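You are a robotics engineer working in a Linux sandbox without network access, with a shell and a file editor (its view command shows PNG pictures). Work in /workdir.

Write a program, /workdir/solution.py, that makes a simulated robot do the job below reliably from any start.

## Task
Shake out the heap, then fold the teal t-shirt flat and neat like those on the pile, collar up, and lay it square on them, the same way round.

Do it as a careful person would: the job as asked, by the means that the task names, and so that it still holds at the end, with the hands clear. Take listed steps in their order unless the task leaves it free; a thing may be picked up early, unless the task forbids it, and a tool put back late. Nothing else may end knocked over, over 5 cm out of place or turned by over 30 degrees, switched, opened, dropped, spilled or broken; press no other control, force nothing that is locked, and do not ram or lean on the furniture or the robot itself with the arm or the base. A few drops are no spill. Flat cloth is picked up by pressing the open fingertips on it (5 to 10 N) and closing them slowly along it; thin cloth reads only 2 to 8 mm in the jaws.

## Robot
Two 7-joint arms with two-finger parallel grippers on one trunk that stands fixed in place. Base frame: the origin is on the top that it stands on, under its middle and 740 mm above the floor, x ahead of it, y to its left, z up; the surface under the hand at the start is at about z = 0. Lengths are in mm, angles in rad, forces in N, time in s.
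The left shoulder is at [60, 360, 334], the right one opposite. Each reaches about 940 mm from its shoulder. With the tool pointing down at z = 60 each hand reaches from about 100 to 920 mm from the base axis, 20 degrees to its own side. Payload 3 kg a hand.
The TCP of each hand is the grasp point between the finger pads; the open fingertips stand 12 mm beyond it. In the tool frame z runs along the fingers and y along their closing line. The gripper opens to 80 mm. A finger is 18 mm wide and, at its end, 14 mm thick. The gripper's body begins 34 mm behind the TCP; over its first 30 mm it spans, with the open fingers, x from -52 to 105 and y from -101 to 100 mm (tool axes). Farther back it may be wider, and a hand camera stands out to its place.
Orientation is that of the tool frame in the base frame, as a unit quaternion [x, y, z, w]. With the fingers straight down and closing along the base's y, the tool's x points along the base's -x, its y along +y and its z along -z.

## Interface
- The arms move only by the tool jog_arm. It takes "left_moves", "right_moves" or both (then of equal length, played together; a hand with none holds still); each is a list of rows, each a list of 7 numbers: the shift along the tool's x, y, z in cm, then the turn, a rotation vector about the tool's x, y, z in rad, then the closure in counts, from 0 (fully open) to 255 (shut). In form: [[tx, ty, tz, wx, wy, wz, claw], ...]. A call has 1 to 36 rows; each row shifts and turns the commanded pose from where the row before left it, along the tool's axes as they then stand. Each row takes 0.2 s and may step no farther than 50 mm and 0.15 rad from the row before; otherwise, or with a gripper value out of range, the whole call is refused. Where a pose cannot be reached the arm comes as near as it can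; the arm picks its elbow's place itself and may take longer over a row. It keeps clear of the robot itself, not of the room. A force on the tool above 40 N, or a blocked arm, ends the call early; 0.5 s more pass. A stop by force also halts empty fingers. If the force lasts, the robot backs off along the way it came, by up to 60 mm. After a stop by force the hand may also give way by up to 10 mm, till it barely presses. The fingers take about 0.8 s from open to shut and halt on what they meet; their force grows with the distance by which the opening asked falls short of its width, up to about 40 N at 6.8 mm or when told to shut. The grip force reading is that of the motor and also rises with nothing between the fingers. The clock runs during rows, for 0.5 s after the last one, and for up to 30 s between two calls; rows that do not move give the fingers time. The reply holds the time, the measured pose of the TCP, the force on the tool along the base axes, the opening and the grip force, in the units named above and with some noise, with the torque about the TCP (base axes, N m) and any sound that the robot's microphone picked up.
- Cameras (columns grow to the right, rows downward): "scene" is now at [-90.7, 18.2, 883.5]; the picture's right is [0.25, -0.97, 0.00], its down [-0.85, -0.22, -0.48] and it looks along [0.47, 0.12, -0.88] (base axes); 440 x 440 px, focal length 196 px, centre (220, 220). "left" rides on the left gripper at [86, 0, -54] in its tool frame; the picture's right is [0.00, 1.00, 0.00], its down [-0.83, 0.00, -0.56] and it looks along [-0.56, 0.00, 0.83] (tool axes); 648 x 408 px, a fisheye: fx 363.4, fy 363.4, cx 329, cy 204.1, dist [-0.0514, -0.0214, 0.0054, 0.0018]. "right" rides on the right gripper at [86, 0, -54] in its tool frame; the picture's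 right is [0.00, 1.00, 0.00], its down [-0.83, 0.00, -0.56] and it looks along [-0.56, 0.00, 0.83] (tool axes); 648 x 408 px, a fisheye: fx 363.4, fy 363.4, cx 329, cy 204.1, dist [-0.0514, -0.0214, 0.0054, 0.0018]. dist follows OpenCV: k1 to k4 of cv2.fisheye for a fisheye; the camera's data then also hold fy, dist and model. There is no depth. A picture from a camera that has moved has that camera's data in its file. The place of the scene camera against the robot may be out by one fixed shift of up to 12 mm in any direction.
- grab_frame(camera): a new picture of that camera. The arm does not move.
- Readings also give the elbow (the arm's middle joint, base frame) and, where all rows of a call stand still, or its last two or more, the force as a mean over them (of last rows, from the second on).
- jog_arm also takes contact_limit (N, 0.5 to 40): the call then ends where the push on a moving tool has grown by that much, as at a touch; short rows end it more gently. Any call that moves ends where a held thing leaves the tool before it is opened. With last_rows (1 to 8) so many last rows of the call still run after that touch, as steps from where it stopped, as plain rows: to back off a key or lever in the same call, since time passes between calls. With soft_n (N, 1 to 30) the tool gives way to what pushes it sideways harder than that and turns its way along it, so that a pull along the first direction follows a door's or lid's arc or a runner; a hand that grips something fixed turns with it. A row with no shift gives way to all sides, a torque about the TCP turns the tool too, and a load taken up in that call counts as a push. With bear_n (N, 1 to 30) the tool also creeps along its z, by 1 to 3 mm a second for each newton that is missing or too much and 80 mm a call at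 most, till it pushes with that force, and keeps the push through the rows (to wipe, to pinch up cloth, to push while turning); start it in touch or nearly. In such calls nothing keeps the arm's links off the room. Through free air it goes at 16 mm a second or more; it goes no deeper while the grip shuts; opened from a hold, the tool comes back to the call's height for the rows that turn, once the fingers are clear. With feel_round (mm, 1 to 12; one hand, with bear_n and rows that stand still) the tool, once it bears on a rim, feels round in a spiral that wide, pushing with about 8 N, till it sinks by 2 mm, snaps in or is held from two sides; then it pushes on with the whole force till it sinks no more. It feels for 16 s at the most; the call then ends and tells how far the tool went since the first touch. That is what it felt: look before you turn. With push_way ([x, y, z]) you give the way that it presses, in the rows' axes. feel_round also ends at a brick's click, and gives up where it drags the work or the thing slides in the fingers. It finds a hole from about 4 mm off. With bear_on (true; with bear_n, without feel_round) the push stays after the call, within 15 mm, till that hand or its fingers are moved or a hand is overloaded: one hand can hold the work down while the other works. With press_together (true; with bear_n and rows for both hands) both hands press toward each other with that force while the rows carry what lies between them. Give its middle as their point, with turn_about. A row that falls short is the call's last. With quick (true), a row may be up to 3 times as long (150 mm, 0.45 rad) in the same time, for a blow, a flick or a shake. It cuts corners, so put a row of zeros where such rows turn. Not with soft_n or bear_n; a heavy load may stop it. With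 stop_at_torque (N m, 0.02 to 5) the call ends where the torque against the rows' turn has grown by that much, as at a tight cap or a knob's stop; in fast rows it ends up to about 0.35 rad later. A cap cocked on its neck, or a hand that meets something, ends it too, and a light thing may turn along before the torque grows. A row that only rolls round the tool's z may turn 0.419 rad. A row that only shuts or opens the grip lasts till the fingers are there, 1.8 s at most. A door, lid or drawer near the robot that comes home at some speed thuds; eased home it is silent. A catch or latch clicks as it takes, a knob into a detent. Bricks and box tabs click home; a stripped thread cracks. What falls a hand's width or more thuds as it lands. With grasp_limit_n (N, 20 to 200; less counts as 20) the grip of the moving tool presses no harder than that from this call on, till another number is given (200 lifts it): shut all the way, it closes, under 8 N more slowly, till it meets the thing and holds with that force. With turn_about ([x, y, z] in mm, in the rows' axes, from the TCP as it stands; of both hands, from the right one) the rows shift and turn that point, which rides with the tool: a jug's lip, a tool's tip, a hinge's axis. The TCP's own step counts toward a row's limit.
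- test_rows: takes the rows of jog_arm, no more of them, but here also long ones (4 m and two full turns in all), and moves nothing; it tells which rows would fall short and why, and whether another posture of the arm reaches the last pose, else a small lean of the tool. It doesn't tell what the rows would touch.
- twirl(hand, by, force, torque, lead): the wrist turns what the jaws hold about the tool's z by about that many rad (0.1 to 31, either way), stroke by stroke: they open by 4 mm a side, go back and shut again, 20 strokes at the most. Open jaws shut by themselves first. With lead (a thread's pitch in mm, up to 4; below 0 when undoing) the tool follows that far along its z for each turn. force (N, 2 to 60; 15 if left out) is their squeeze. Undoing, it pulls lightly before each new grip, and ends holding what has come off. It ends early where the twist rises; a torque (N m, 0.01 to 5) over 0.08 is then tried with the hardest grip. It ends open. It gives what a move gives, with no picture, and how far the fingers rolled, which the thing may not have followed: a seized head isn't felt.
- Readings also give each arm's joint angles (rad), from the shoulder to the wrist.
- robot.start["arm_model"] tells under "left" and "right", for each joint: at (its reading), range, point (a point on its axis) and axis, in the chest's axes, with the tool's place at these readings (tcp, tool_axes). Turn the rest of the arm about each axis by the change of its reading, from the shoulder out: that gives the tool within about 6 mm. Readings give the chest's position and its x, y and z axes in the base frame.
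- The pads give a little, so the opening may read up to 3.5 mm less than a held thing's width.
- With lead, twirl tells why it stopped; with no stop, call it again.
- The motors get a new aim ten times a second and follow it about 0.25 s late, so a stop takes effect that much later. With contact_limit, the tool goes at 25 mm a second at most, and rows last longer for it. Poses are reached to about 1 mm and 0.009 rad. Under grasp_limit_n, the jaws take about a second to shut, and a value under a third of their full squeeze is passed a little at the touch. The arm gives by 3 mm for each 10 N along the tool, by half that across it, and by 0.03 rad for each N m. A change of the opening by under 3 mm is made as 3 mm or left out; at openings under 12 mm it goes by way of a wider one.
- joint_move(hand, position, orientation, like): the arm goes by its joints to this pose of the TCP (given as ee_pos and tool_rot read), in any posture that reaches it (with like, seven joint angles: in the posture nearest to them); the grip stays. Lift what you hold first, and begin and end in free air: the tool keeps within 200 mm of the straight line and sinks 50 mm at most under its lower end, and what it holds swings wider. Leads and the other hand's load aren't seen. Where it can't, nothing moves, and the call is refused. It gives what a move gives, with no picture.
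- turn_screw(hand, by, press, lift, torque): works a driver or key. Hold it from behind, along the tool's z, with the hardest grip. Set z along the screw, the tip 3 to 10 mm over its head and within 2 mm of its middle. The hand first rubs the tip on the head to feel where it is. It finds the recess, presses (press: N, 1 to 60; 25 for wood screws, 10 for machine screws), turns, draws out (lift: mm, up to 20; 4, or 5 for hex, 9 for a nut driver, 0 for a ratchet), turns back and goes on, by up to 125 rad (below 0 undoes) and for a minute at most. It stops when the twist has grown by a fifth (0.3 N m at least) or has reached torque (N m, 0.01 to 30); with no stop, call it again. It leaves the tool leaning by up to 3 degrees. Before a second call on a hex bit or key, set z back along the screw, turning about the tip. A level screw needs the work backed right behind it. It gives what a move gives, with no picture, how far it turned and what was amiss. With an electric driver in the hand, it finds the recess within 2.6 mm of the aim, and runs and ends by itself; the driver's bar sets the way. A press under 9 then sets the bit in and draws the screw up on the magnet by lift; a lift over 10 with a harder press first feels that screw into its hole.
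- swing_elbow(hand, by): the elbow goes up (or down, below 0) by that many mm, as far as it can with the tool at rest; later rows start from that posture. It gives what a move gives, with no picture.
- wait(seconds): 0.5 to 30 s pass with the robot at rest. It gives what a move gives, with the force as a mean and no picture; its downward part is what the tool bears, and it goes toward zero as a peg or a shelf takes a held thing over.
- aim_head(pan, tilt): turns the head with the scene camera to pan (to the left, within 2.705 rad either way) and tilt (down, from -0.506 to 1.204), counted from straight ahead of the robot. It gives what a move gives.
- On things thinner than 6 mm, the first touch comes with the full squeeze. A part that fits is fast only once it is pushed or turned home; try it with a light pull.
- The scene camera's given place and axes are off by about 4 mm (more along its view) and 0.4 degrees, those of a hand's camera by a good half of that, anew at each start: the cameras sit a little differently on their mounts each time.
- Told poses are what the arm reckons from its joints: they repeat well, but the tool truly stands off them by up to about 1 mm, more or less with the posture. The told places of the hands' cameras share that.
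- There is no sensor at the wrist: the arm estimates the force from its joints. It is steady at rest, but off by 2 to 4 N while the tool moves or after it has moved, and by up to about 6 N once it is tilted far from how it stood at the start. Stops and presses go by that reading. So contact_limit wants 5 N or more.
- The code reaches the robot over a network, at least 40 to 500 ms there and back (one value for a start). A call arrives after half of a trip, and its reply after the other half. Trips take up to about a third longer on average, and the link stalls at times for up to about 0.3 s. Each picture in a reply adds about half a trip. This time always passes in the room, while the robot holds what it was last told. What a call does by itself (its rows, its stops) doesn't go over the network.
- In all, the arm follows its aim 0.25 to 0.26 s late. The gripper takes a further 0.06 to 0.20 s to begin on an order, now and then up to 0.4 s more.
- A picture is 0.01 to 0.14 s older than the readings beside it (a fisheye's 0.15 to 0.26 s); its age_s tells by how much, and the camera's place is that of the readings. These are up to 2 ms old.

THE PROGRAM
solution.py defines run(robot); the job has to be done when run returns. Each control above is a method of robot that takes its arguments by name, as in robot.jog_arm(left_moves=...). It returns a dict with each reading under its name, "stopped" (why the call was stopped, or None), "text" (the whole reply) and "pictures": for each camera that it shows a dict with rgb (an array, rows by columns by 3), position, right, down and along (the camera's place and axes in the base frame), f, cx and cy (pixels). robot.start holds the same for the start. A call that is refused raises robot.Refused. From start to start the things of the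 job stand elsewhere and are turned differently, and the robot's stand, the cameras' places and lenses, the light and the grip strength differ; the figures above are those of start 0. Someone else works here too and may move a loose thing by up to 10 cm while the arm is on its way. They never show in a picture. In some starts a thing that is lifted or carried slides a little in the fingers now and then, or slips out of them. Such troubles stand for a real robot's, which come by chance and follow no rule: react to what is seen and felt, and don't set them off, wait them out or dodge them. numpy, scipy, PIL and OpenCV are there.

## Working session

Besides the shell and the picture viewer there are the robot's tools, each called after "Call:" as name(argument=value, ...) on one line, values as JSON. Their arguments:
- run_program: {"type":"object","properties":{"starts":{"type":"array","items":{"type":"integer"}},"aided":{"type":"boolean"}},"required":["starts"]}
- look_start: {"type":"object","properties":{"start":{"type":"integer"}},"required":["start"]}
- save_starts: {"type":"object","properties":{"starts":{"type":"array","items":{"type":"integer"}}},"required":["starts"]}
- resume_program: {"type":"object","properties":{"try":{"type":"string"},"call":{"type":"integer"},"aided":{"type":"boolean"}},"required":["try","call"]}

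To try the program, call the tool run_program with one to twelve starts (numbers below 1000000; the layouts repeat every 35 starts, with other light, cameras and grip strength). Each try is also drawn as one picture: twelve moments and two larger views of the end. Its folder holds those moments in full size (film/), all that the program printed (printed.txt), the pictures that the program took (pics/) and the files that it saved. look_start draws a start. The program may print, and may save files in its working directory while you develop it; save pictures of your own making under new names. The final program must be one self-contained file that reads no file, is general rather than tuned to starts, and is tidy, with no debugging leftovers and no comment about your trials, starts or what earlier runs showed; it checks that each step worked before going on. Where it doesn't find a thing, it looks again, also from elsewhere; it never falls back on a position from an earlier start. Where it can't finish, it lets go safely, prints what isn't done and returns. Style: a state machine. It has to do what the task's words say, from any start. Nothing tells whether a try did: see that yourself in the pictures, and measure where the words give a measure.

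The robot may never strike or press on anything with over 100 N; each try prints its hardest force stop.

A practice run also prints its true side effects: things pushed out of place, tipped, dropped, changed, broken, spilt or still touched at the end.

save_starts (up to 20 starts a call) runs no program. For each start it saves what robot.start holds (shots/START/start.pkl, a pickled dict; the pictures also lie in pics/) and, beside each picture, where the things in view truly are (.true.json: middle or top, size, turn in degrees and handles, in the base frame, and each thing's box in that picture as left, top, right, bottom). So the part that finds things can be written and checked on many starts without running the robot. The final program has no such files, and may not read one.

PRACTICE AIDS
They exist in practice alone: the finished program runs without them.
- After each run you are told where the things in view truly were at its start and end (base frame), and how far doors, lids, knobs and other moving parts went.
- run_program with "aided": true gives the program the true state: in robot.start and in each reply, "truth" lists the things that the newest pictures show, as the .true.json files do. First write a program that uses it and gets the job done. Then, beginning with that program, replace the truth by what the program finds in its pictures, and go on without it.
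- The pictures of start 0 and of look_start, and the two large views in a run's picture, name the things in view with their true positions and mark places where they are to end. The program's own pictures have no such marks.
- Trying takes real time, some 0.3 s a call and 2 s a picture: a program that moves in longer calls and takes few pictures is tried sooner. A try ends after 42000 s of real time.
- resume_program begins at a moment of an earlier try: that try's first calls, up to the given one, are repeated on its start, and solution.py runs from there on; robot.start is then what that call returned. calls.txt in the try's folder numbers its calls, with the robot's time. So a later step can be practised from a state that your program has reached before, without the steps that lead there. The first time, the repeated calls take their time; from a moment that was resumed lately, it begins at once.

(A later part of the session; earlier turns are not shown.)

View /tmp/a.png

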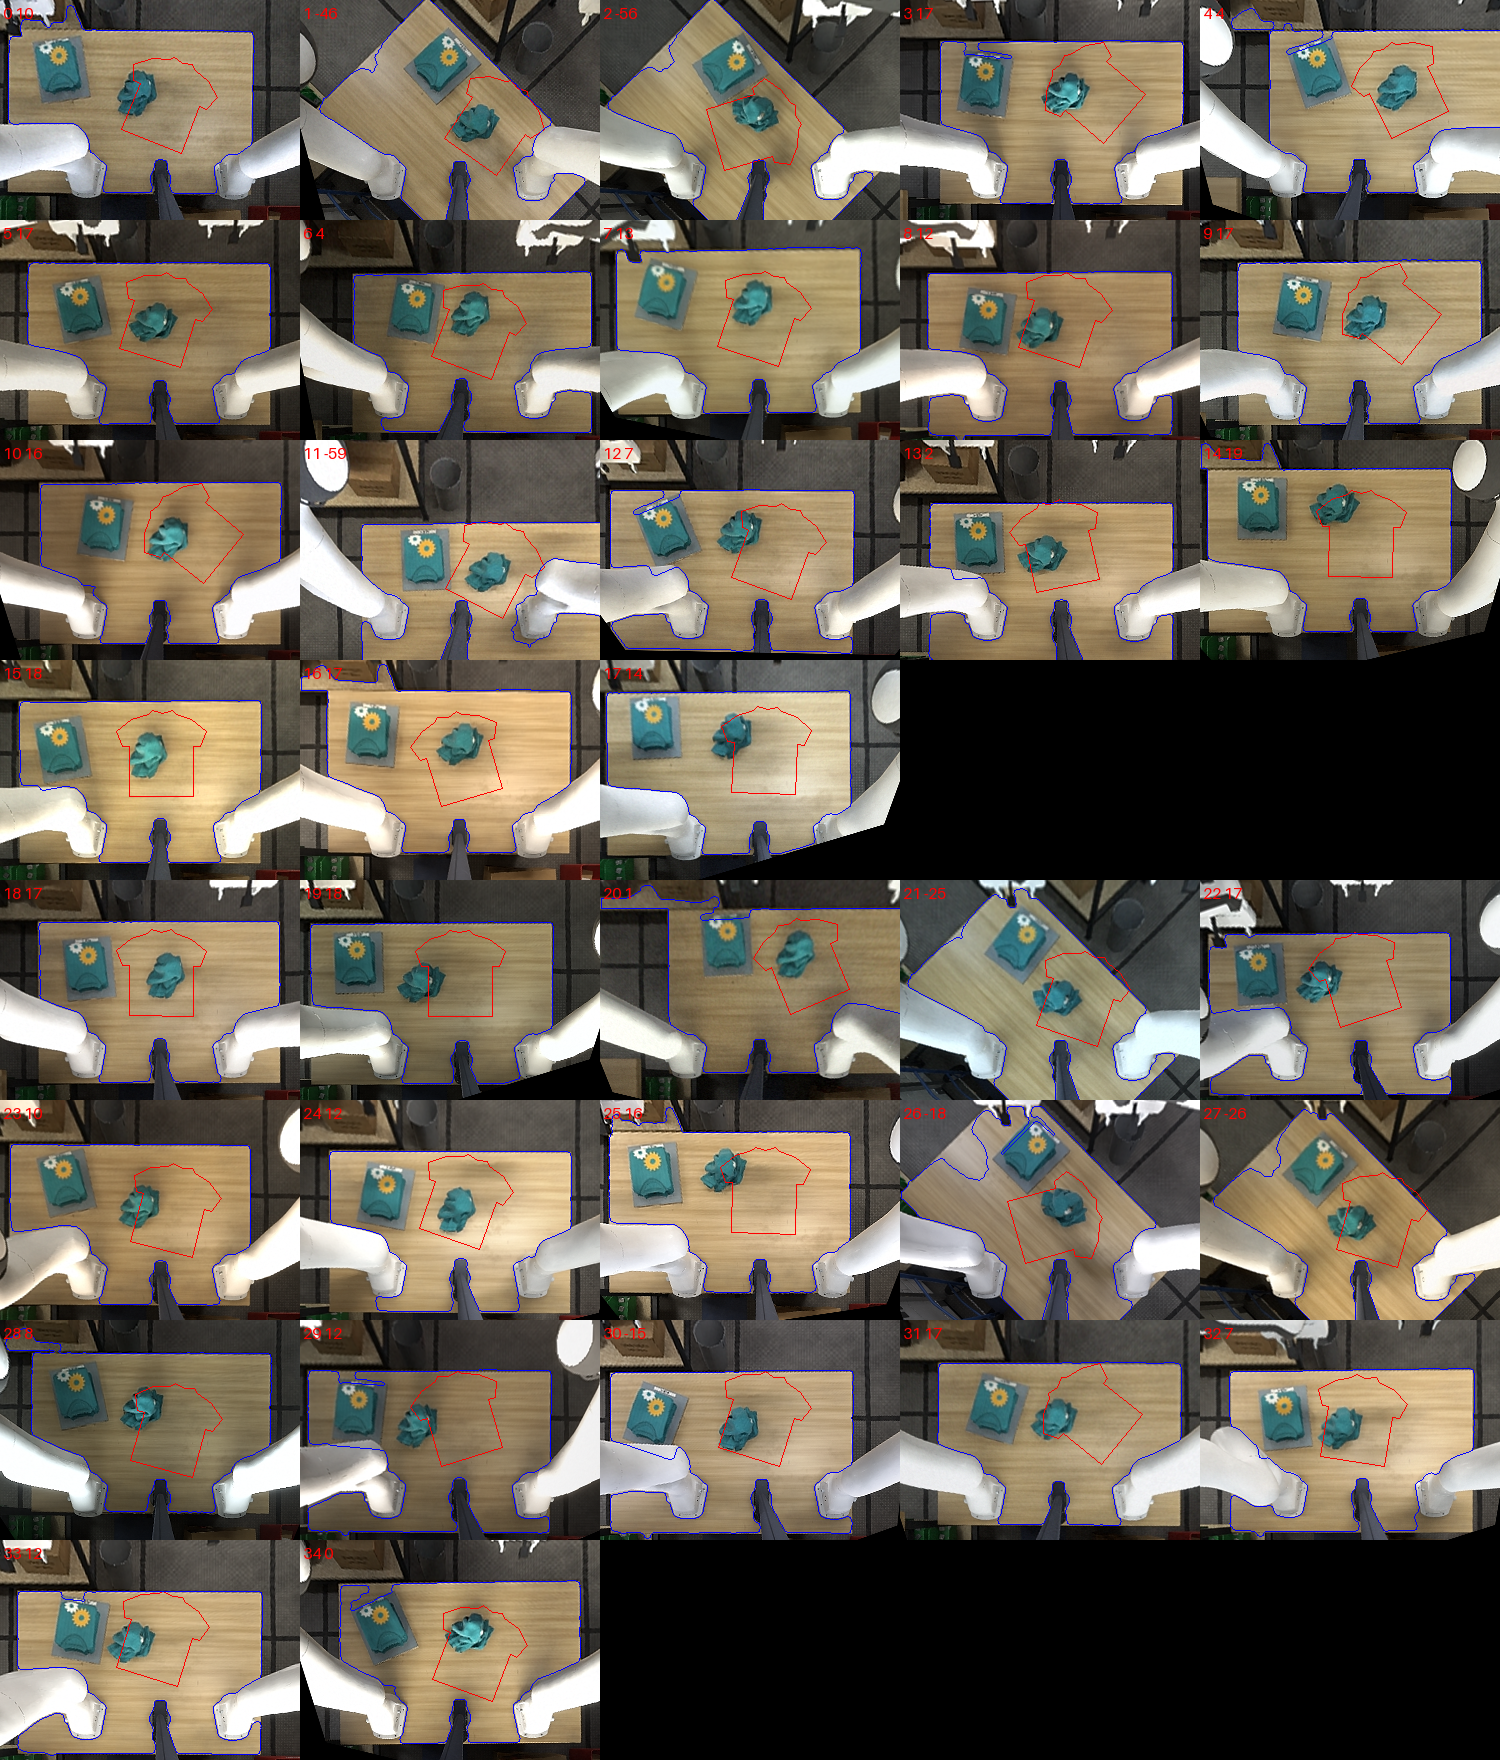

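```bash
cd /workdir && ls && wc -l src/*.py dev/*.py && cat src/a_head.py src/b_vision.py
```

```text
dev
pics
runs
shots
solution.py
src
start0
   80 src/a_head.py
  189 src/b_vision.py
  132 src/c_model.py
  154 src/d_arms.py
  107 src/e_strokes.py
  486 src/f_job.py
   32 dev/armdata.py
   87 dev/base.py
   55 dev/debug.py
   18 dev/exp.py
   17 dev/geo.py
   30 dev/kin.py
   87 dev/mock.py
   18 dev/places.py
   23 dev/seq.py
   18 dev/spreadview.py
   19 dev/view.py
 1552 total
"""Shake out the heaped t-shirt, fold it like those on the pile and lay it on them.

A state machine: each state makes one move with the cloth, looks at the result and
names the next state. Lengths are in mm, angles in rad, all in the base frame.
"""
import contextlib
import itertools

import cv2
import numpy as np
from scipy.spatial.transform import Rotation

HANDS = ("left", "right")
SIDE = {"left": 1, "right": -1}
OTHER = {"left": "right", "right": "left"}

# The shirt, lying flat. Its own frame starts in the middle of the hem and points to the collar.
BODY_WIDTH = 320
BODY_LENGTH = 432
ARMPIT = 250
CUFF = (325, 225)

# The pile and its board. The pile's frame starts in its middle and points from the collar to the fold.
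PILE_SIZE = (222, 184)
PILE_TOP = 51
BOARD_SIZE = (300, 240)
BOARD_MIDDLE = (8, -4)

MOST_STEPS = 60


class Trouble(Exception):
    """A step did not go as planned."""


class FellShort(Trouble):
    """An arm could not follow its way."""


# ---------------------------------------------------------------- plane geometry

def heading(angle):
    return np.stack([np.cos(angle), np.sin(angle)], -1)


def bearing(v):
    return np.arctan2(v[..., 1], v[..., 0])


def norm(v):
    return np.linalg.norm(v, axis=-1)


def unit(v):
    return v / np.maximum(norm(v), 1e-9)[..., None]


def wrap(angle, period=2 * np.pi):
    return (angle + period / 2) % period - period / 2


def to_world(frame, along, across):
    """A frame is (x, y, angle); across counts to the left of its direction."""
    frame = np.asarray(frame, float)
    along, across = np.asarray(along)[..., None], np.asarray(across)[..., None]
    return frame[..., :2] + along * heading(frame[..., 2]) + across * heading(frame[..., 2] + np.pi / 2)


def to_frame(frame, points):
    offset = np.asarray(points, float) - frame[:2]
    return np.stack([offset @ heading(frame[2]), offset @ heading(frame[2] + np.pi / 2)], -1)


def beside(frame, size, points):
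    """How far points lie outside a rectangle of this size round the frame's origin."""
    return (abs(to_frame(frame, points[..., :2])) - np.divide(size, 2)).max(-1)


def board_under(pile):
    return np.r_[to_world(pile, *BOARD_MIDDLE), pile[2]]


# ---------------------------------------------------------------- pictures

def project(camera, points):
    """Pixels of points in space; far outside the picture for those that it cannot show."""
    offset = points - np.asarray(camera["position"])
    x, y, z = (offset @ np.asarray(camera[axis]) for axis in ("right", "down", "along"))
    radius = np.hypot(x, y) + 1e-9
    angle = np.arctan2(radius, z)
    if camera.get("model") == "fisheye":
        scale = angle * (1 + sum(k * angle ** (2 * i + 2) for i, k in enumerate(camera["dist"]))) / radius
    else:
        scale = 1 / np.maximum(z, 1e-6)
    pixels = np.stack([camera["cx"] + camera["f"] * scale * x,
                       camera["cy"] + camera.get("fy", camera["f"]) * scale * y], -1)
    return np.where((angle < 1.1)[..., None], pixels, -1e4)


def in_view(camera, pixels):
    """Which pixels lie in the picture and, for a hand's camera, clear of its open fingers."""
    rows, columns = np.shape(camera["rgb"])[:2]
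    inside = ((pixels >= 1) & (pixels <= (columns - 2, rows - 2))).all(-1)
    if camera.get("model") != "fisheye":
        return inside
    x, y = np.moveaxis((pixels - (camera["cx"], camera["cy"])) / camera["f"], -1, 0)
    return inside & ~((y > 0.21) & (abs(x) > 0.3))


class Plan:
    """Pictures redrawn as seen from straight above; columns run along x, rows along y."""

    def __init__(self, cameras, centre, reach, height=0.0, step=2.0):
        self.step = step
        self.origin = np.asarray(centre, float) - reach
        ticks = np.arange(0, 2 * reach, step)
        self.points = self.origin + np.stack(np.meshgrid(ticks, ticks), -1)
        self.rgb = np.zeros(self.points.shape[:2] + (3,), np.float32)
        self.seen = np.zeros(self.points.shape[:2], bool)
        for camera in cameras:
            pixels = project(camera, np.insert(self.points, 2, height, -1)).astype(np.float32)
            fresh = in_view(camera, pixels) & ~self.seen
            self.rgb[fresh] = cv2.remap(np.asarray(camera["rgb"], np.float32), pixels, None, cv2.INTER_LINEAR)[fresh]
            self.seen |= fresh
        self.rgb = cv2.GaussianBlur(self.rgb, (0, 0), 0.8)
        red, green, blue = self.rgb.transpose(2, 0, 1)
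        self.teal = self.opened((green - red > 0.15 * (green + red) + 2) & (blue > 0.6 * green), 5)

    def disc(self, size):
        size = 2 * int(size / self.step / 2) + 1
        return cv2.getStructuringElement(cv2.MORPH_ELLIPSE, (size, size))

    def opened(self, mask, size):
        return cv2.morphologyEx(mask.astype(np.uint8), cv2.MORPH_OPEN, self.disc(size)) > 0

    def grown(self, mask, by):
        return cv2.dilate(mask.astype(np.uint8), self.disc(2 * by)) > 0

    def area(self, mask):
        return mask.sum() * self.step ** 2

    def blobs(self, mask, least):
        """The connected parts of a mask with at least this area, largest first."""
        _, labels, stats, _ = cv2.connectedComponentsWithStats(mask.astype(np.uint8))
        sizes = stats[1:, cv2.CC_STAT_AREA] * self.step ** 2
        return [labels == i + 1 for i in np.argsort(-sizes) if sizes[i] >= least]

    def outline(self, mask):
        contours, _ = cv2.findContours(mask.astype(np.uint8), cv2.RETR_EXTERNAL, cv2.CHAIN_APPROX_NONE)
        return self.origin + self.step * max(contours, key=len)[:, 0]

    def inside(self, polygon):
        corners = np.round((polygon - self.origin) / self.step).astype(np.int32)
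        return cv2.fillPoly(np.zeros(self.seen.shape, np.uint8), [corners], 1) > 0

    def hull(self, mask):
        return self.inside(cv2.convexHull(self.points[mask].astype(np.float32))[:, 0])

    def print_on(self, mask):
        """The gears that are printed on the chest: whatever is not teal well inside a piece of cloth."""
        return self.opened(mask & ~self.teal & ~self.grown(~mask, 8), 9)

    def sample(self, image, points):
        index = np.clip(np.round((points - self.origin) / self.step).astype(int), 0, len(image) - 1)
        return image[index[..., 1], index[..., 0]]


def find_room(plan, cloth, board):
    """For each point of the plan, how far it lies inside the free table top; below 0 outside it."""
    ring = plan.grown(cloth, 70) & ~plan.grown(cloth, 25) & ~board & plan.seen
    colour = np.log(cv2.GaussianBlur(plan.rgb, (0, 0), 1.0) + 8)
    colour -= np.median(colour[ring], 0)
    light = colour.mean(-1)
    alike = plan.seen & (light > -0.55) & (norm(colour - light[..., None]) < 0.14)
    parts = plan.blobs(plan.opened(alike | plan.grown(cloth, 25) | board, 45), 150000)
    if not parts:
        raise Trouble("the table is not to be seen")
    bare = max(parts, key=lambda part: (part & ring).sum())
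    for hole in plan.blobs(~bare, 0):
        if plan.area(hole) < 20000:
            bare |= hole
    inner, outer = (cv2.distanceTransform(m.astype(np.uint8), cv2.DIST_L2, 5) for m in (bare, ~bare))
    return plan.step * (inner - outer)


def box(frame, length, width):
    return to_world(frame, np.array([1, 1, -1, -1]) * length / 2, np.array([1, -1, -1, 1]) * width / 2)


def fit_box(points, angle):
    """Frame, length and width of the rectangle that an outline follows, turned about like angle."""
    def misfit(frame):
        local = to_frame(frame, points)
        low, high = np.percentile(local, [4, 96], axis=0)
        return np.minimum(np.minimum(abs(local - low), abs(local - high)).min(-1), 8).mean()

    frame = min((np.array([0, 0, angle + turn]) for turn in np.radians(np.arange(-30, 30, 0.5))), key=misfit)
    local = to_frame(frame, points)
    low, high = np.percentile(local, [2, 98], axis=0)
    frame[:2] = to_world(frame, *(low + high) / 2)
    return frame, *(high - low)


class Cloth:
    """The shirt as one look shows it."""

    def __init__(self, plan, teal):
        self.plan = plan
        self.outline = plan.outline(teal)
        self.mask = plan.inside(self.outline)
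        self.middle = plan.points[self.mask].mean(0)
        self.area = plan.area(self.mask)
        self.print = plan.print_on(self.mask)
        self.print_shows = plan.area(self.print) > 1500

    def tip(self, reach):
        """The point of the outline where reach is greatest, and the way in which it points."""
        tip = self.outline[np.argmax(reach)]
        near = self.plan.points[self.mask & (norm(self.plan.points - tip) < 70)]
        return tip, unit(tip - near.mean(0))

    def find_hem(self):
        """The frame of the edge that looks most like the hem with its two sides, and its misfit."""
        corners = cv2.convexHull(self.outline.astype(np.float32))[:, 0]
        pairs = np.array([(p, q) for p, q in itertools.permutations(corners, 2) if abs(norm(p - q) - BODY_WIDTH) < 45])
        if not len(pairs):
            return None, np.inf
        frames = np.c_[pairs.mean(1), bearing(pairs[:, 0] - pairs[:, 1]) - np.pi / 2]
        sides, half = np.arange(15, 190, 25), BODY_WIDTH / 2 - 2
        stations = to_world(frames[:, None], np.r_[np.zeros(13), sides, sides],
                            np.r_[np.linspace(-half, half, 13), 0 * sides + half, 0 * sides - half])
        edge = np.where(self.mask, *(cv2.distanceTransform(m.astype(np.uint8), cv2.DIST_L2, 5) for m in (self.mask, ~self.mask)))
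        misfit = np.minimum(self.plan.sample(edge, stations) * self.plan.step, 40).mean(-1)
        along, across = (grid.ravel() for grid in np.meshgrid((40, 100, 160), (-120, -60, 0, 60, 120)))
        misfit += 5 * (~self.plan.sample(self.mask, to_world(frames[:, None], along, across))).sum(-1)
        return frames[np.argmin(misfit)], misfit.min()

    def side(self, frame, sign, along):
        """How far the cloth reaches out to one side of the frame at these places along it."""
        local = to_frame(frame, self.outline)
        return np.where(abs(local[:, 0] - np.asarray(along)[:, None]) < 3, sign * local[:, 1], -500).max(-1)

    def end(self, frame, sign, across):
        """Where the cloth ends (sign 1) or begins (-1) along the frame at these places across it."""
        local = to_frame(frame, self.outline)
        return sign * np.where(abs(local[:, 1] - np.asarray(across)[:, None]) < 3, sign * local[:, 0], -900).max(-1)

    def squared(self, frame, widths):
        """The frame set true to the hem and to those sides (sign: half width) that are named."""
        along = np.arange(30, 210, 10)
        for _ in range(3):
            lines = [sign * (straight(along, self.side(frame, sign, along)) - (0, half)) for sign, half in widths.items()]
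            slope, shift = np.clip(np.mean(lines, 0), (-0.15, -40), (0.15, 40))
            hem = np.clip(np.median(self.end(frame, -1, np.arange(-60, 61, 10))), -60, 60)
            frame = np.r_[to_world(frame, hem, shift), frame[2] + np.arctan(slope)]
        return frame

    def collar(self, frame):
        """The two points where the collar stands out farthest, in the frame's terms."""
        local = to_frame(frame, self.outline)
        halves = (local[(sign * local[:, 1] > 15) & (sign * local[:, 1] < 85)] for sign in (1, -1))
        return np.array([half[np.argmax(half[:, 0])] if len(half) else (0, 0) for half in halves])


def straight(x, y):
    """Slope and offset of a line through points, heedless of a few stray ones."""
    first, second = np.triu_indices(len(x), 3)
    slope = np.median((y[second] - y[first]) / (x[second] - x[first]))
    return np.array([slope, np.median(y - slope * x)])
```

```bash
cd /workdir && cat src/c_model.py src/d_arms.py
```

```text
# ---------------------------------------------------------------- what the arms can do
# A pose is (x, y, z, yaw, lean, roll). With all angles 0 the fingers point down and close along y;
# lean tilts the tool about its closing line, camera upward, and roll tilts it across that line.

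SHOULDER = {hand: np.array([60.0, 360.0 * SIDE[hand], 334.0]) for hand in HANDS}
UPPER_ARM, FOREARM, WRIST_OFFSET, WRIST_TO_TCP = 327, 393, 88, 207
WRIST_REACH = (190, 715)
TWIST_RANGE = (-2.07, 3.64)
COLUMNS = ((0, 0, 450, 38), (60, 360, 334, 72), (60, -360, 334, 72))  # post and shoulders: x, y, top, radius
LEANS = (0.0, 0.2, 0.4, -0.17, -0.35)
HAND_BALLS = np.array([[0, 0, -145, 52], [0, 0, -95, 50], [0, 68, -66, 42], [0, -68, -66, 42],
                       [78, 0, -62, 36], [0, 0, -12, 28]], float)
BALL_RADII = np.r_[75, 72, 62, 58, 58, 56, 56, HAND_BALLS[:, 3]]
HAND_UNDERSIDE = np.array([[0, 100, -34], [0, -100, -34], [-45, 0, -34], [100, 0, -34], [0, 30, 10], [0, -30, 10]], float)
CAMERA_MOUNT = np.array([86, 0, -54.0])
ENOUGH = 40


def tool_axes(poses):
    """The tool's x, y and z in the base frame, as rows."""
    yaw, lean, roll = (np.asarray(poses, float)[..., i, None] for i in (3, 4, 5))
    ahead = np.concatenate([np.cos(yaw), np.sin(yaw), 0 * yaw], -1)
    across = np.concatenate([-np.sin(yaw), np.cos(yaw), 0 * yaw], -1)
    up = np.array([0, 0, 1.0])
    x, z = up * np.sin(lean) - ahead * np.cos(lean), -ahead * np.sin(lean) - up * np.cos(lean)
    return np.stack([x, across * np.cos(roll) + z * np.sin(roll), z * np.cos(roll) - across * np.sin(roll)], -2)


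def twist_of(hand, poses):
    """How far the last joint has the tool turned, counted toward the other arm."""
    return -SIDE[hand] * (poses[..., 3] - bearing(poses[..., :2] - SHOULDER[hand][:2]))


def arm_shape(hand, poses, obstacle):
    """Centres of balls that cover the arm in these poses, and its slack to its limits in mm."""
    axes = tool_axes(poses)
    tcp, fingers, shoulder = poses[..., :3], axes[..., 2, :], SHOULDER[hand]
    flange = tcp - WRIST_TO_TCP * fingers
    out = flange - shoulder
    wrist = flange - WRIST_OFFSET * unit(out - (out * fingers).sum(-1, keepdims=True) * fingers)
    span = norm(wrist - shoulder)
    way = unit(wrist - shoulder)
    left = unit(np.cross([0, 0, 1.0], out))
    along = np.clip((span ** 2 + UPPER_ARM ** 2 - FOREARM ** 2) / (2 * span), -UPPER_ARM, UPPER_ARM)[..., None]
    elbow = shoulder + along * way + np.sqrt(UPPER_ARM ** 2 - along ** 2) * np.cross(way, left)
    bulge = -SIDE[hand] * left
    links = [shoulder + 0 * elbow, elbow, 0.67 * elbow + 0.33 * wrist, 0.33 * elbow + 0.67 * wrist + 40 * bulge,
             wrist, wrist + 72 * bulge, flange]
    balls = np.concatenate([np.stack(links, -2), tcp[..., None, :] + HAND_BALLS[:, :3] @ axes], -2)
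    twist = twist_of(hand, poses)
    bend = (np.cross(unit(wrist - elbow), fingers) * left).sum(-1)
    swing = np.arctan2(abs((fingers * left).sum(-1)), np.maximum(bend, 0) + 0.15)  # a straight wrist swings wide to tilt sideways
    limits = [span - WRIST_REACH[0], 2 * (WRIST_REACH[1] - span), 60 * (1 - swing),
              200 * (twist - TWIST_RANGE[0]), 200 * (TWIST_RANGE[1] - twist),
              obstacle(tcp[..., None, :] + HAND_UNDERSIDE @ axes).min(-1)]
    for x, y, top, radius in COLUMNS:
        away = np.hypot(norm(balls[..., :2] - (x, y)), np.maximum(balls[..., 2] - top, 0)) - BALL_RADII - radius
        limits.append(away[..., len(links) - 1 if (x, y) == tuple(shoulder[:2]) else 1:].min(-1))
    return balls, np.min(limits, 0)


def clearance(balls, others):
    squares = (balls ** 2).sum(-1)[..., :, None] + (others ** 2).sum(-1)[..., None, :] - 2 * balls @ others.swapaxes(-1, -2)
    return (np.sqrt(np.maximum(squares, 0)) - BALL_RADII[:, None] - BALL_RADII).min((-1, -2))


def stroke(*stops):
    """Way points of one grip, each given as (place, height, direction of the closing line, [roll])."""
    rows = [np.broadcast_arrays(place[..., 0], place[..., 1], height, closing, roll[0] if roll else 0.0)
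            for place, height, closing, *roll in stops]
    return np.stack(np.broadcast_arrays(*(np.stack(row, -1) for row in rows)), -2)


def ways_to_hold(hand, path, turns, obstacle, held):
    """Each way of turning and leaning the hand along a stroke, as (poses, balls, slack, cost)."""
    for turn in turns:
        yaw = path[..., 3] + turn - np.pi / 2
        if held is None:
            twists = twist_of(hand, np.concatenate([path[..., :3], yaw[..., None]], -1))
            off_middle = -SIDE[hand] * ((twists.max(-1) + twists.min(-1)) / 2 - np.mean(TWIST_RANGE))
            half_turns = [-np.floor(off_middle / np.pi) - more for more in (0, 1)]
        else:
            half_turns = [np.round((held[3] - yaw[..., 0]) / np.pi)]
        for half_turn, lean in itertools.product(half_turns, LEANS):
            flip = np.pi * half_turn[..., None]
            angles = np.stack(np.broadcast_arrays(yaw + flip, lean, path[..., 4] * np.cos(flip)), -1)
            poses = np.concatenate([path[..., :3], angles], -1)
            balls, slack = arm_shape(hand, poses, obstacle)
            cost = 12 * abs(lean) + 5 * abs(turn) + abs(twist_of(hand, poses) - 0.5).mean(-1)
            yield poses, balls, np.minimum(slack.min(-1), ENOUGH), cost


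def best_hold(paths, obstacle, turns=None, hands=None, held=None):
    """The best hands, turns and leans for strokes that are played together, for many candidates.

    Gives a score for each candidate (about the least slack in mm) and each hand's poses, which
    are NaN for a hand that takes no part. turns lists for each stroke by what angles its closing
    line may be changed; held gives the present poses of hands that already hold the cloth.
    """
    best = np.full(len(paths[0]), -np.inf)
    chosen = {hand: np.full(paths[0].shape[:-1] + (6,), np.nan) for hand in HANDS}
    for order in [hands] if hands else itertools.permutations(HANDS, len(paths)):
        options = [list(ways_to_hold(hand, path, free, obstacle, held[hand] if held else None))
                   for hand, path, free in zip(order, paths, turns or [[0]] * 2)]
        for choice in itertools.product(*options):
            poses, balls, slacks, costs = zip(*choice)
            score = np.min(slacks, 0) - sum(costs)
            hopeful = np.flatnonzero(score > best)
            if len(order) == 2 and len(hopeful):
                apart = clearance(balls[0][hopeful], balls[1][hopeful]).min(-1)
                score[hopeful] = np.minimum(score[hopeful], apart - sum(costs)[hopeful])
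            better = score > best
            best[better] = score[better]
            for hand in HANDS:
                chosen[hand][better] = poses[order.index(hand)][better] if hand in order else np.nan
    return best, chosen


def search(room_for, arms_for, angles):
    """Frames on the table with their scores, best first: a coarse sweep, then tries round the best."""
    frames = np.array(list(itertools.product(np.arange(60, 780, 20), np.arange(-480, 480, 20), angles)))
    frames = frames[np.argsort(-room_for(frames))[:700]]
    scores = room_for(frames) + arms_for(frames)
    random = np.random.default_rng(0)
    for spread in (16, 8):
        best = np.repeat(frames[np.argsort(-scores)[:25]], 10, 0)
        tries = best + random.normal(0, (spread, spread, spread / 200), best.shape)
        frames, scores = np.r_[frames, tries], np.r_[scores, room_for(tries) + arms_for(tries)]
    order = np.argsort(-scores)
    return frames[order], scores[order]


# ---------------------------------------------------------------- moving the arms

PARKED = {hand: np.array([340, 540 * SIDE[hand], 380, 0.3 * SIDE[hand], 0, 0]) for hand in HANDS}
SHUT = 255


def claw_for(opening):
    return round(SHUT * (1 - opening / 80))


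def route(hand, start, goal, bulge):
    """Poses from start to goal in a sweep round the shoulder, bulging (outward, upward) half way."""
    ends = np.array([start, goal], float)
    offsets = ends[:, :2] - SHOULDER[hand][:2]
    ends[:, :2] = np.c_[norm(offsets), bearing(offsets)]
    share = np.linspace(0, 1, 13)[:, None]
    poses = ends[0] + share * (ends[1] - ends[0]) + 4 * share * (1 - share) * [bulge[0], 0, bulge[1], 0, 0, 0]
    poses[:, :2] = SHOULDER[hand][:2] + poses[:, :1] * heading(poses[:, 1])
    return poses


def padded(poses, before, after):
    return np.pad(poses, ((before, after), (0, 0)), "edge")


def raised(pose, by):
    return pose + np.multiply.outer(by, (0, 0, 1, 0, 0, 0))


def part(stops, start, end=None):
    return {hand: way[start:end] for hand, way in stops.items()}


class Arms:
    def __init__(self, robot, obstacle):
        self.robot, self.obstacle = robot, obstacle
        self.reading = robot.start
        self.pose = {hand: self.measured(hand) for hand in HANDS}
        self.claw = {hand: 0 for hand in HANDS}

    def measured(self, hand):
        place = np.array(self.reading[hand + "_ee_pos"], float)
        x, y, _ = Rotation.from_quat(self.reading[hand + "_tool_rot"]).as_matrix().T
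        about = bearing(place - SHOULDER[hand]) + SIDE[hand] * self.reading[hand + "_joint angles"][6]
        lean = np.arcsin(x[2])
        return np.r_[place, about + wrap(bearing(-x) - about), lean, np.arcsin(np.clip(-y[2] / np.cos(lean), -1, 1))]

    def holds(self, hand):
        return self.claw[hand] == SHUT and self.reading[hand + "_width"] > 0.7

    def check_hold(self, hands):
        for hand in hands:
            if not self.holds(hand):
                raise Trouble(f"the {hand} hand has no cloth")

    def play(self, paths, claws=None, **options):
        """Go through these poses, one a row, and check that the last is reached."""
        count = len(next(iter(paths.values())))
        moves = {}
        for hand, path in paths.items():
            poses = np.vstack([self.pose[hand], path])
            axes = tool_axes(poses)
            shifts = np.einsum("nij,nj->ni", axes[:-1], np.diff(poses[:, :3], axis=0)) / 10
            turns = Rotation.from_matrix(axes[:-1] @ axes[1:].swapaxes(1, 2)).as_rotvec()
            closures = np.broadcast_to(self.claw[hand] if claws is None else claws, count)
            moves[hand] = [[*map(float, row), int(closure)] for row, closure in zip(np.c_[shifts, turns], closures)]
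        for first in range(0, count, 36):
            last = min(first + 36, count) - 1
            self.reading = self.robot.jog_arm(**{hand + "_moves": moves[hand][first:last + 1] for hand in paths}, **options)
            astray = False
            for hand, path in paths.items():
                now = self.measured(hand)
                self.claw[hand] = moves[hand][last][6]
                self.pose[hand] = np.r_[now[:3], path[last][3:]]
                astray |= "bear_n" not in options and norm(now[:3] - path[last][:3]) > 15
                astray |= norm(wrap(now[3:] - path[last][3:])) > 0.07
            if self.reading["stopped"] or astray:
                self.pose.update({hand: self.measured(hand) for hand in paths})
                raise Trouble(self.reading["stopped"]) if self.reading["stopped"] else FellShort("a hand fell short of its way")

    def stand(self, hands, claws, **options):
        self.play({hand: np.tile(self.pose[hand], (len(claws), 1)) for hand in hands}, claws, **options)

    def move(self, stops, claw=None, step=46.0, rest=0):
        """Go through way points at a steady pace, both hands in time with each other."""
        ways = np.array([np.vstack([self.pose[hand], way]) for hand, way in stops.items()])
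        legs = np.diff(ways, axis=1)
        rows = np.maximum(norm(legs[..., :3]) / step, abs(legs[..., 3:]).sum(-1) / 0.14).max(0)
        clock = np.r_[0, np.cumsum(rows + 1e-6)]
        ticks = np.linspace(0, clock[-1], int(np.ceil(clock[-1])) + 1)[1:]
        self.play({hand: padded(np.stack([np.interp(ticks, clock, column) for column in way.T], -1), 0, rest)
                   for hand, way in zip(stops, ways)}, claw)

    def travel(self, goals, claw=None):
        """Bring empty hands to these poses by a way that keeps the arms clear of each other."""
        routes = {}
        for hand in HANDS:
            start = self.pose[hand]
            if hand not in goals:
                routes[hand] = [start[None]]
                continue
            routes[hand] = [route(hand, start, goals[hand], bulge) for bulge in ((0, 0), (0, 70), (70, 40), (0, 220))]
            routes[hand].append(np.r_[route(hand, start, PARKED[hand], (0, 70)), route(hand, PARKED[hand], goals[hand], (0, 70))])
        best, best_score = None, -np.inf
        for left, right in itertools.product(routes["left"], routes["right"]):
            for waits in ((0, 0), (len(right), 0), (0, len(left))):
                total = max(len(left) + waits[0], len(right) + waits[1])
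                ways = {hand: padded(way, wait, total - wait - len(way)) for hand, way, wait in zip(HANDS, (left, right), waits)}
                (left_balls, left_slack), (right_balls, right_slack) = (arm_shape(h, ways[h], self.obstacle) for h in HANDS)
                slack = np.minimum(np.minimum(left_slack, right_slack), clearance(left_balls, right_balls))
                slack -= np.minimum(np.linspace(slack[0], slack[-1], total), ENOUGH) - ENOUGH
                length = np.max([norm(np.diff(way[:, :3], axis=0)) for way in ways.values()], 0).sum()
                score = min(slack.min(), ENOUGH - 1) - length / 60
                if score > best_score:
                    best, best_score = ways, score
        self.move({hand: best[hand] for hand in goals}, claw)

    def go_upright(self, hand, pose):
        """Go to a pose by the joints, ending with the elbow above the line from shoulder to wrist."""
        inward = -SIDE[hand] * bearing(pose[:2] - SHOULDER[hand][:2])
        like = [inward, 0.0, 0.0, 2.0, 0.0, 1.5, -twist_of(hand, pose)]
        try:
            self.reading = self.robot.joint_move(hand=hand, position=pose[:3].tolist(), like=[float(q) for q in like],
                                                 orientation=Rotation.from_matrix(tool_axes(pose).T).as_quat().tolist())
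        except self.robot.Refused:
            return
        self.pose[hand] = self.measured(hand)

    def straighten(self, hands):
        """The elbows wander sideways from move to move; set them upright again."""
        for hand in hands:
            if abs(self.reading[hand + "_joint angles"][2]) > 0.6:
                self.go_upright(hand, self.pose[hand])

    def pinch(self, stops, opening):
        """Come down on the cloth from the first way point toward the second, press and close along it."""
        claw = claw_for(opening)
        self.travel({hand: stops[hand][0] if hand in stops else PARKED[hand] for hand in HANDS if not self.holds(hand)})
        near = {hand: way[1] - np.r_[9 * tool_axes(way[1])[2], 0, 0, 0] for hand, way in stops.items()}
        self.move({hand: pose[None] for hand, pose in near.items()}, claw, step=30.0)
        for _ in range(3):
            self.stand(stops, [claw] * 5, bear_n=7)
            if all(self.reading[hand + "_force"][2] > 5 for hand in stops):
                break
        self.stand(stops, [*np.linspace(claw, SHUT, 4), SHUT], bear_n=7)
        self.check_hold(stops)

    def let_go(self, stops, opening=28):
        """Open the fingers a little and leave by these way points, as far as the arms can."""
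        self.stand(stops, [claw_for(opening)])
        with contextlib.suppress(FellShort):
            self.move(stops, step=35.0)
```

```bash
cd /workdir && cat src/e_strokes.py
```

```text
# ---------------------------------------------------------------- strokes with the cloth
# Each takes an array of frames and gives, for each hand that it needs, the way points for every frame.

PRESS = 16       # height of the TCP when the fingertips just meet flat cloth
CLEAR = 110      # height at which a hand is clear of it
GATHERED = 16    # cloth that a pinch takes up and gives back when it opens
STRIP_WIDTH = 184
PACKET_LENGTH = 222
CUFF_SPAN = 440
TUNE = dict(carry_inset=10, carry_gap=44, carry_drag=15, carry_side=20, carry_end=26, hem_step=46.0, hem_inset=14, hem_gap=36, hem_roll=0.0, sleeve="corner")


def flip_stroke(frames, start, end, closing, land, parts):
    """Pinch at start, carry the cloth over in an arch to end and leave it there."""
    start, end, closing = to_world(frames, *start), to_world(frames, *end), frames[:, 2] + closing
    half = (end - start) / 2
    arch = [(start + half * (1 - np.cos(t)), PRESS + (land - PRESS) * t / np.pi + 0.65 * norm(half) * np.sin(t), closing)
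            for t in np.linspace(0, np.pi, parts + 1)]
    beyond = end + 18 * unit(half)
    return stroke((start, CLEAR, closing), *arch, (beyond, land + 25, closing), (beyond, CLEAR, closing))


def side_strokes(frames, sign, corner, sleeve, crease, parts=3):
    """Fold one side in about a crease; corner and sleeve are (along, out to that side)."""
    return [flip_stroke(frames, (along, sign * out), (along, sign * (2 * crease - out + GATHERED)), np.pi / 2, land, parts)
            for (along, out), land in ((corner, 26), (sleeve, 32))]


def side_turns(sign):
    return [(0, sign * np.pi / 4, np.pi / 2), (0, -sign * np.pi / 4, np.pi / 2)]


def half_strokes(frames, grips, crease, parts=4):
    """Fold the hem up about a crease; grips are (along, across)."""
    return [flip_stroke(frames, (along, across), (2 * crease - along - GATHERED, across), 0, 42, parts)
            for along, across in grips]


def lay_strokes(frames, grips, closing, lift, start, end, signs, roll=0.0):
    """Take two grips from where they are, let the cloth hang between them and lay it out.

    start and end are (along, height, half span) in the frames, signs the side of each grip.
    """
    middle, line = np.mean(grips, 0), bearing(grips[0] - grips[1])
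    turn = wrap(frames[:, 2] + signs[0] * np.pi / 2 - line)
    over = to_world(frames, start[0], 0)
    stops = [(middle + share * (over - middle), height, line + share * turn,
              (1 - share) * norm(grips[0] - grips[1]) / 2 + share * start[2], share * turn, 0)
             for share, height in ((0.15, 0.4 * lift), (0.45, 0.85 * lift), (0.75, lift), (1, lift))]
    for share in (0, 0.33, 0.67, 1):
        along, height, span = np.add(start, share * np.subtract(end, start))
        stops.append((to_world(frames, along, 0), height, line + turn, span, turn, share * roll))
    strokes = []
    for grip, angle, side in zip(grips, closing, (1, -1)):
        way = [(place + side * np.asarray(span)[..., None] * heading(across), height, angle + turned, rolled)
               for place, height, across, span, turned, rolled in stops]
        away = way[-1][0] + 20 * np.sign(end[0] - start[0]) * heading(frames[:, 2])
        strokes.append(stroke((grip, CLEAR, angle), (grip, PRESS, angle), *way,
                              (away, 50, angle + turn, roll), (away, CLEAR, angle + turn, roll)))
    return strokes


def turn_over_strokes(frames, grips, closing):
    """Hang the shirt from the left and right corner of its hem and lay it on its other face."""
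    span = min(norm(grips[0] - grips[1]), BODY_WIDTH - 26) / 2
    return lay_strokes(frames, grips, [closing] * 2, 480, (BODY_LENGTH + 20, 440, span), (14, 22, span), (-1, 1), TUNE["hem_roll"])


def hem_turns():
    return [(0, -np.pi / 4, np.pi / 2), (0, np.pi / 4, np.pi / 2)]


def carry_strokes(packets, piles, span):
    """Hang the folded shirt from the corners of its fold and lay it on the pile, collar first.

    A packet's frame starts in the middle of its fold and points to its collar.
    """
    packets, piles = np.broadcast_arrays(packets, piles)
    inset, drag = TUNE["carry_inset"], TUNE["carry_drag"]
    far = PACKET_LENGTH / 2 - inset
    near = -PACKET_LENGTH / 2 - drag
    top = PILE_TOP + PACKET_LENGTH + 50
    lifted = np.c_[to_world(packets, 170, 0), packets[:, 2]]
    over = np.c_[to_world(piles, near, 0), packets[:, 2] + wrap(piles[:, 2] - packets[:, 2])]
    piles = np.c_[piles[:, :2], over[:, 2]]
    end = PILE_TOP + TUNE["carry_end"]
    stops = [(packets, inset, CLEAR), (packets, inset, PRESS + 14), (packets, 60, 150),
             *((lifted + share * (over - lifted), 0, top) for share in (0, 0.33, 0.67, 1)),
             (piles, near, PILE_TOP + PACKET_LENGTH), (piles, (near + far) / 2, PILE_TOP + 0.55 * PACKET_LENGTH),
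             (piles, far - 20, end + 16), (piles, far, end), (piles, far + 20, end + 25), (piles, far + 20, end + 90)]
    return [stroke(*((to_world(frames, along, sign * span / 2), height, frames[:, 2]) for frames, along, height in stops))
            for sign in (1, -1)]


def push_poses(pile, distance, facing):
    """Slide the pile's board to its left (below 0: right) with both fingertips against its edge.

    The hand leans away from the pile; facing is 1 with its camera on the far side, else -1.
    """
    way = np.sign(distance)
    edge = BOARD_MIDDLE[1] - way * (BOARD_SIZE[1] / 2 + 10)
    stops = [(edge - 25 * way, 170), (edge - 25 * way, 30), (edge - 25 * way, 16.5), (edge + distance, 16.5),
             (edge + distance - 25 * way, 26), (edge + distance - 40 * way, 170)]
    yaw, lean = pile[2] + facing * way * np.pi / 2, -0.4 if facing > 0 else 0.55
    return np.array([[*to_world(pile, BOARD_MIDDLE[0], across), height, yaw, lean, 0] for across, height in stops])
```

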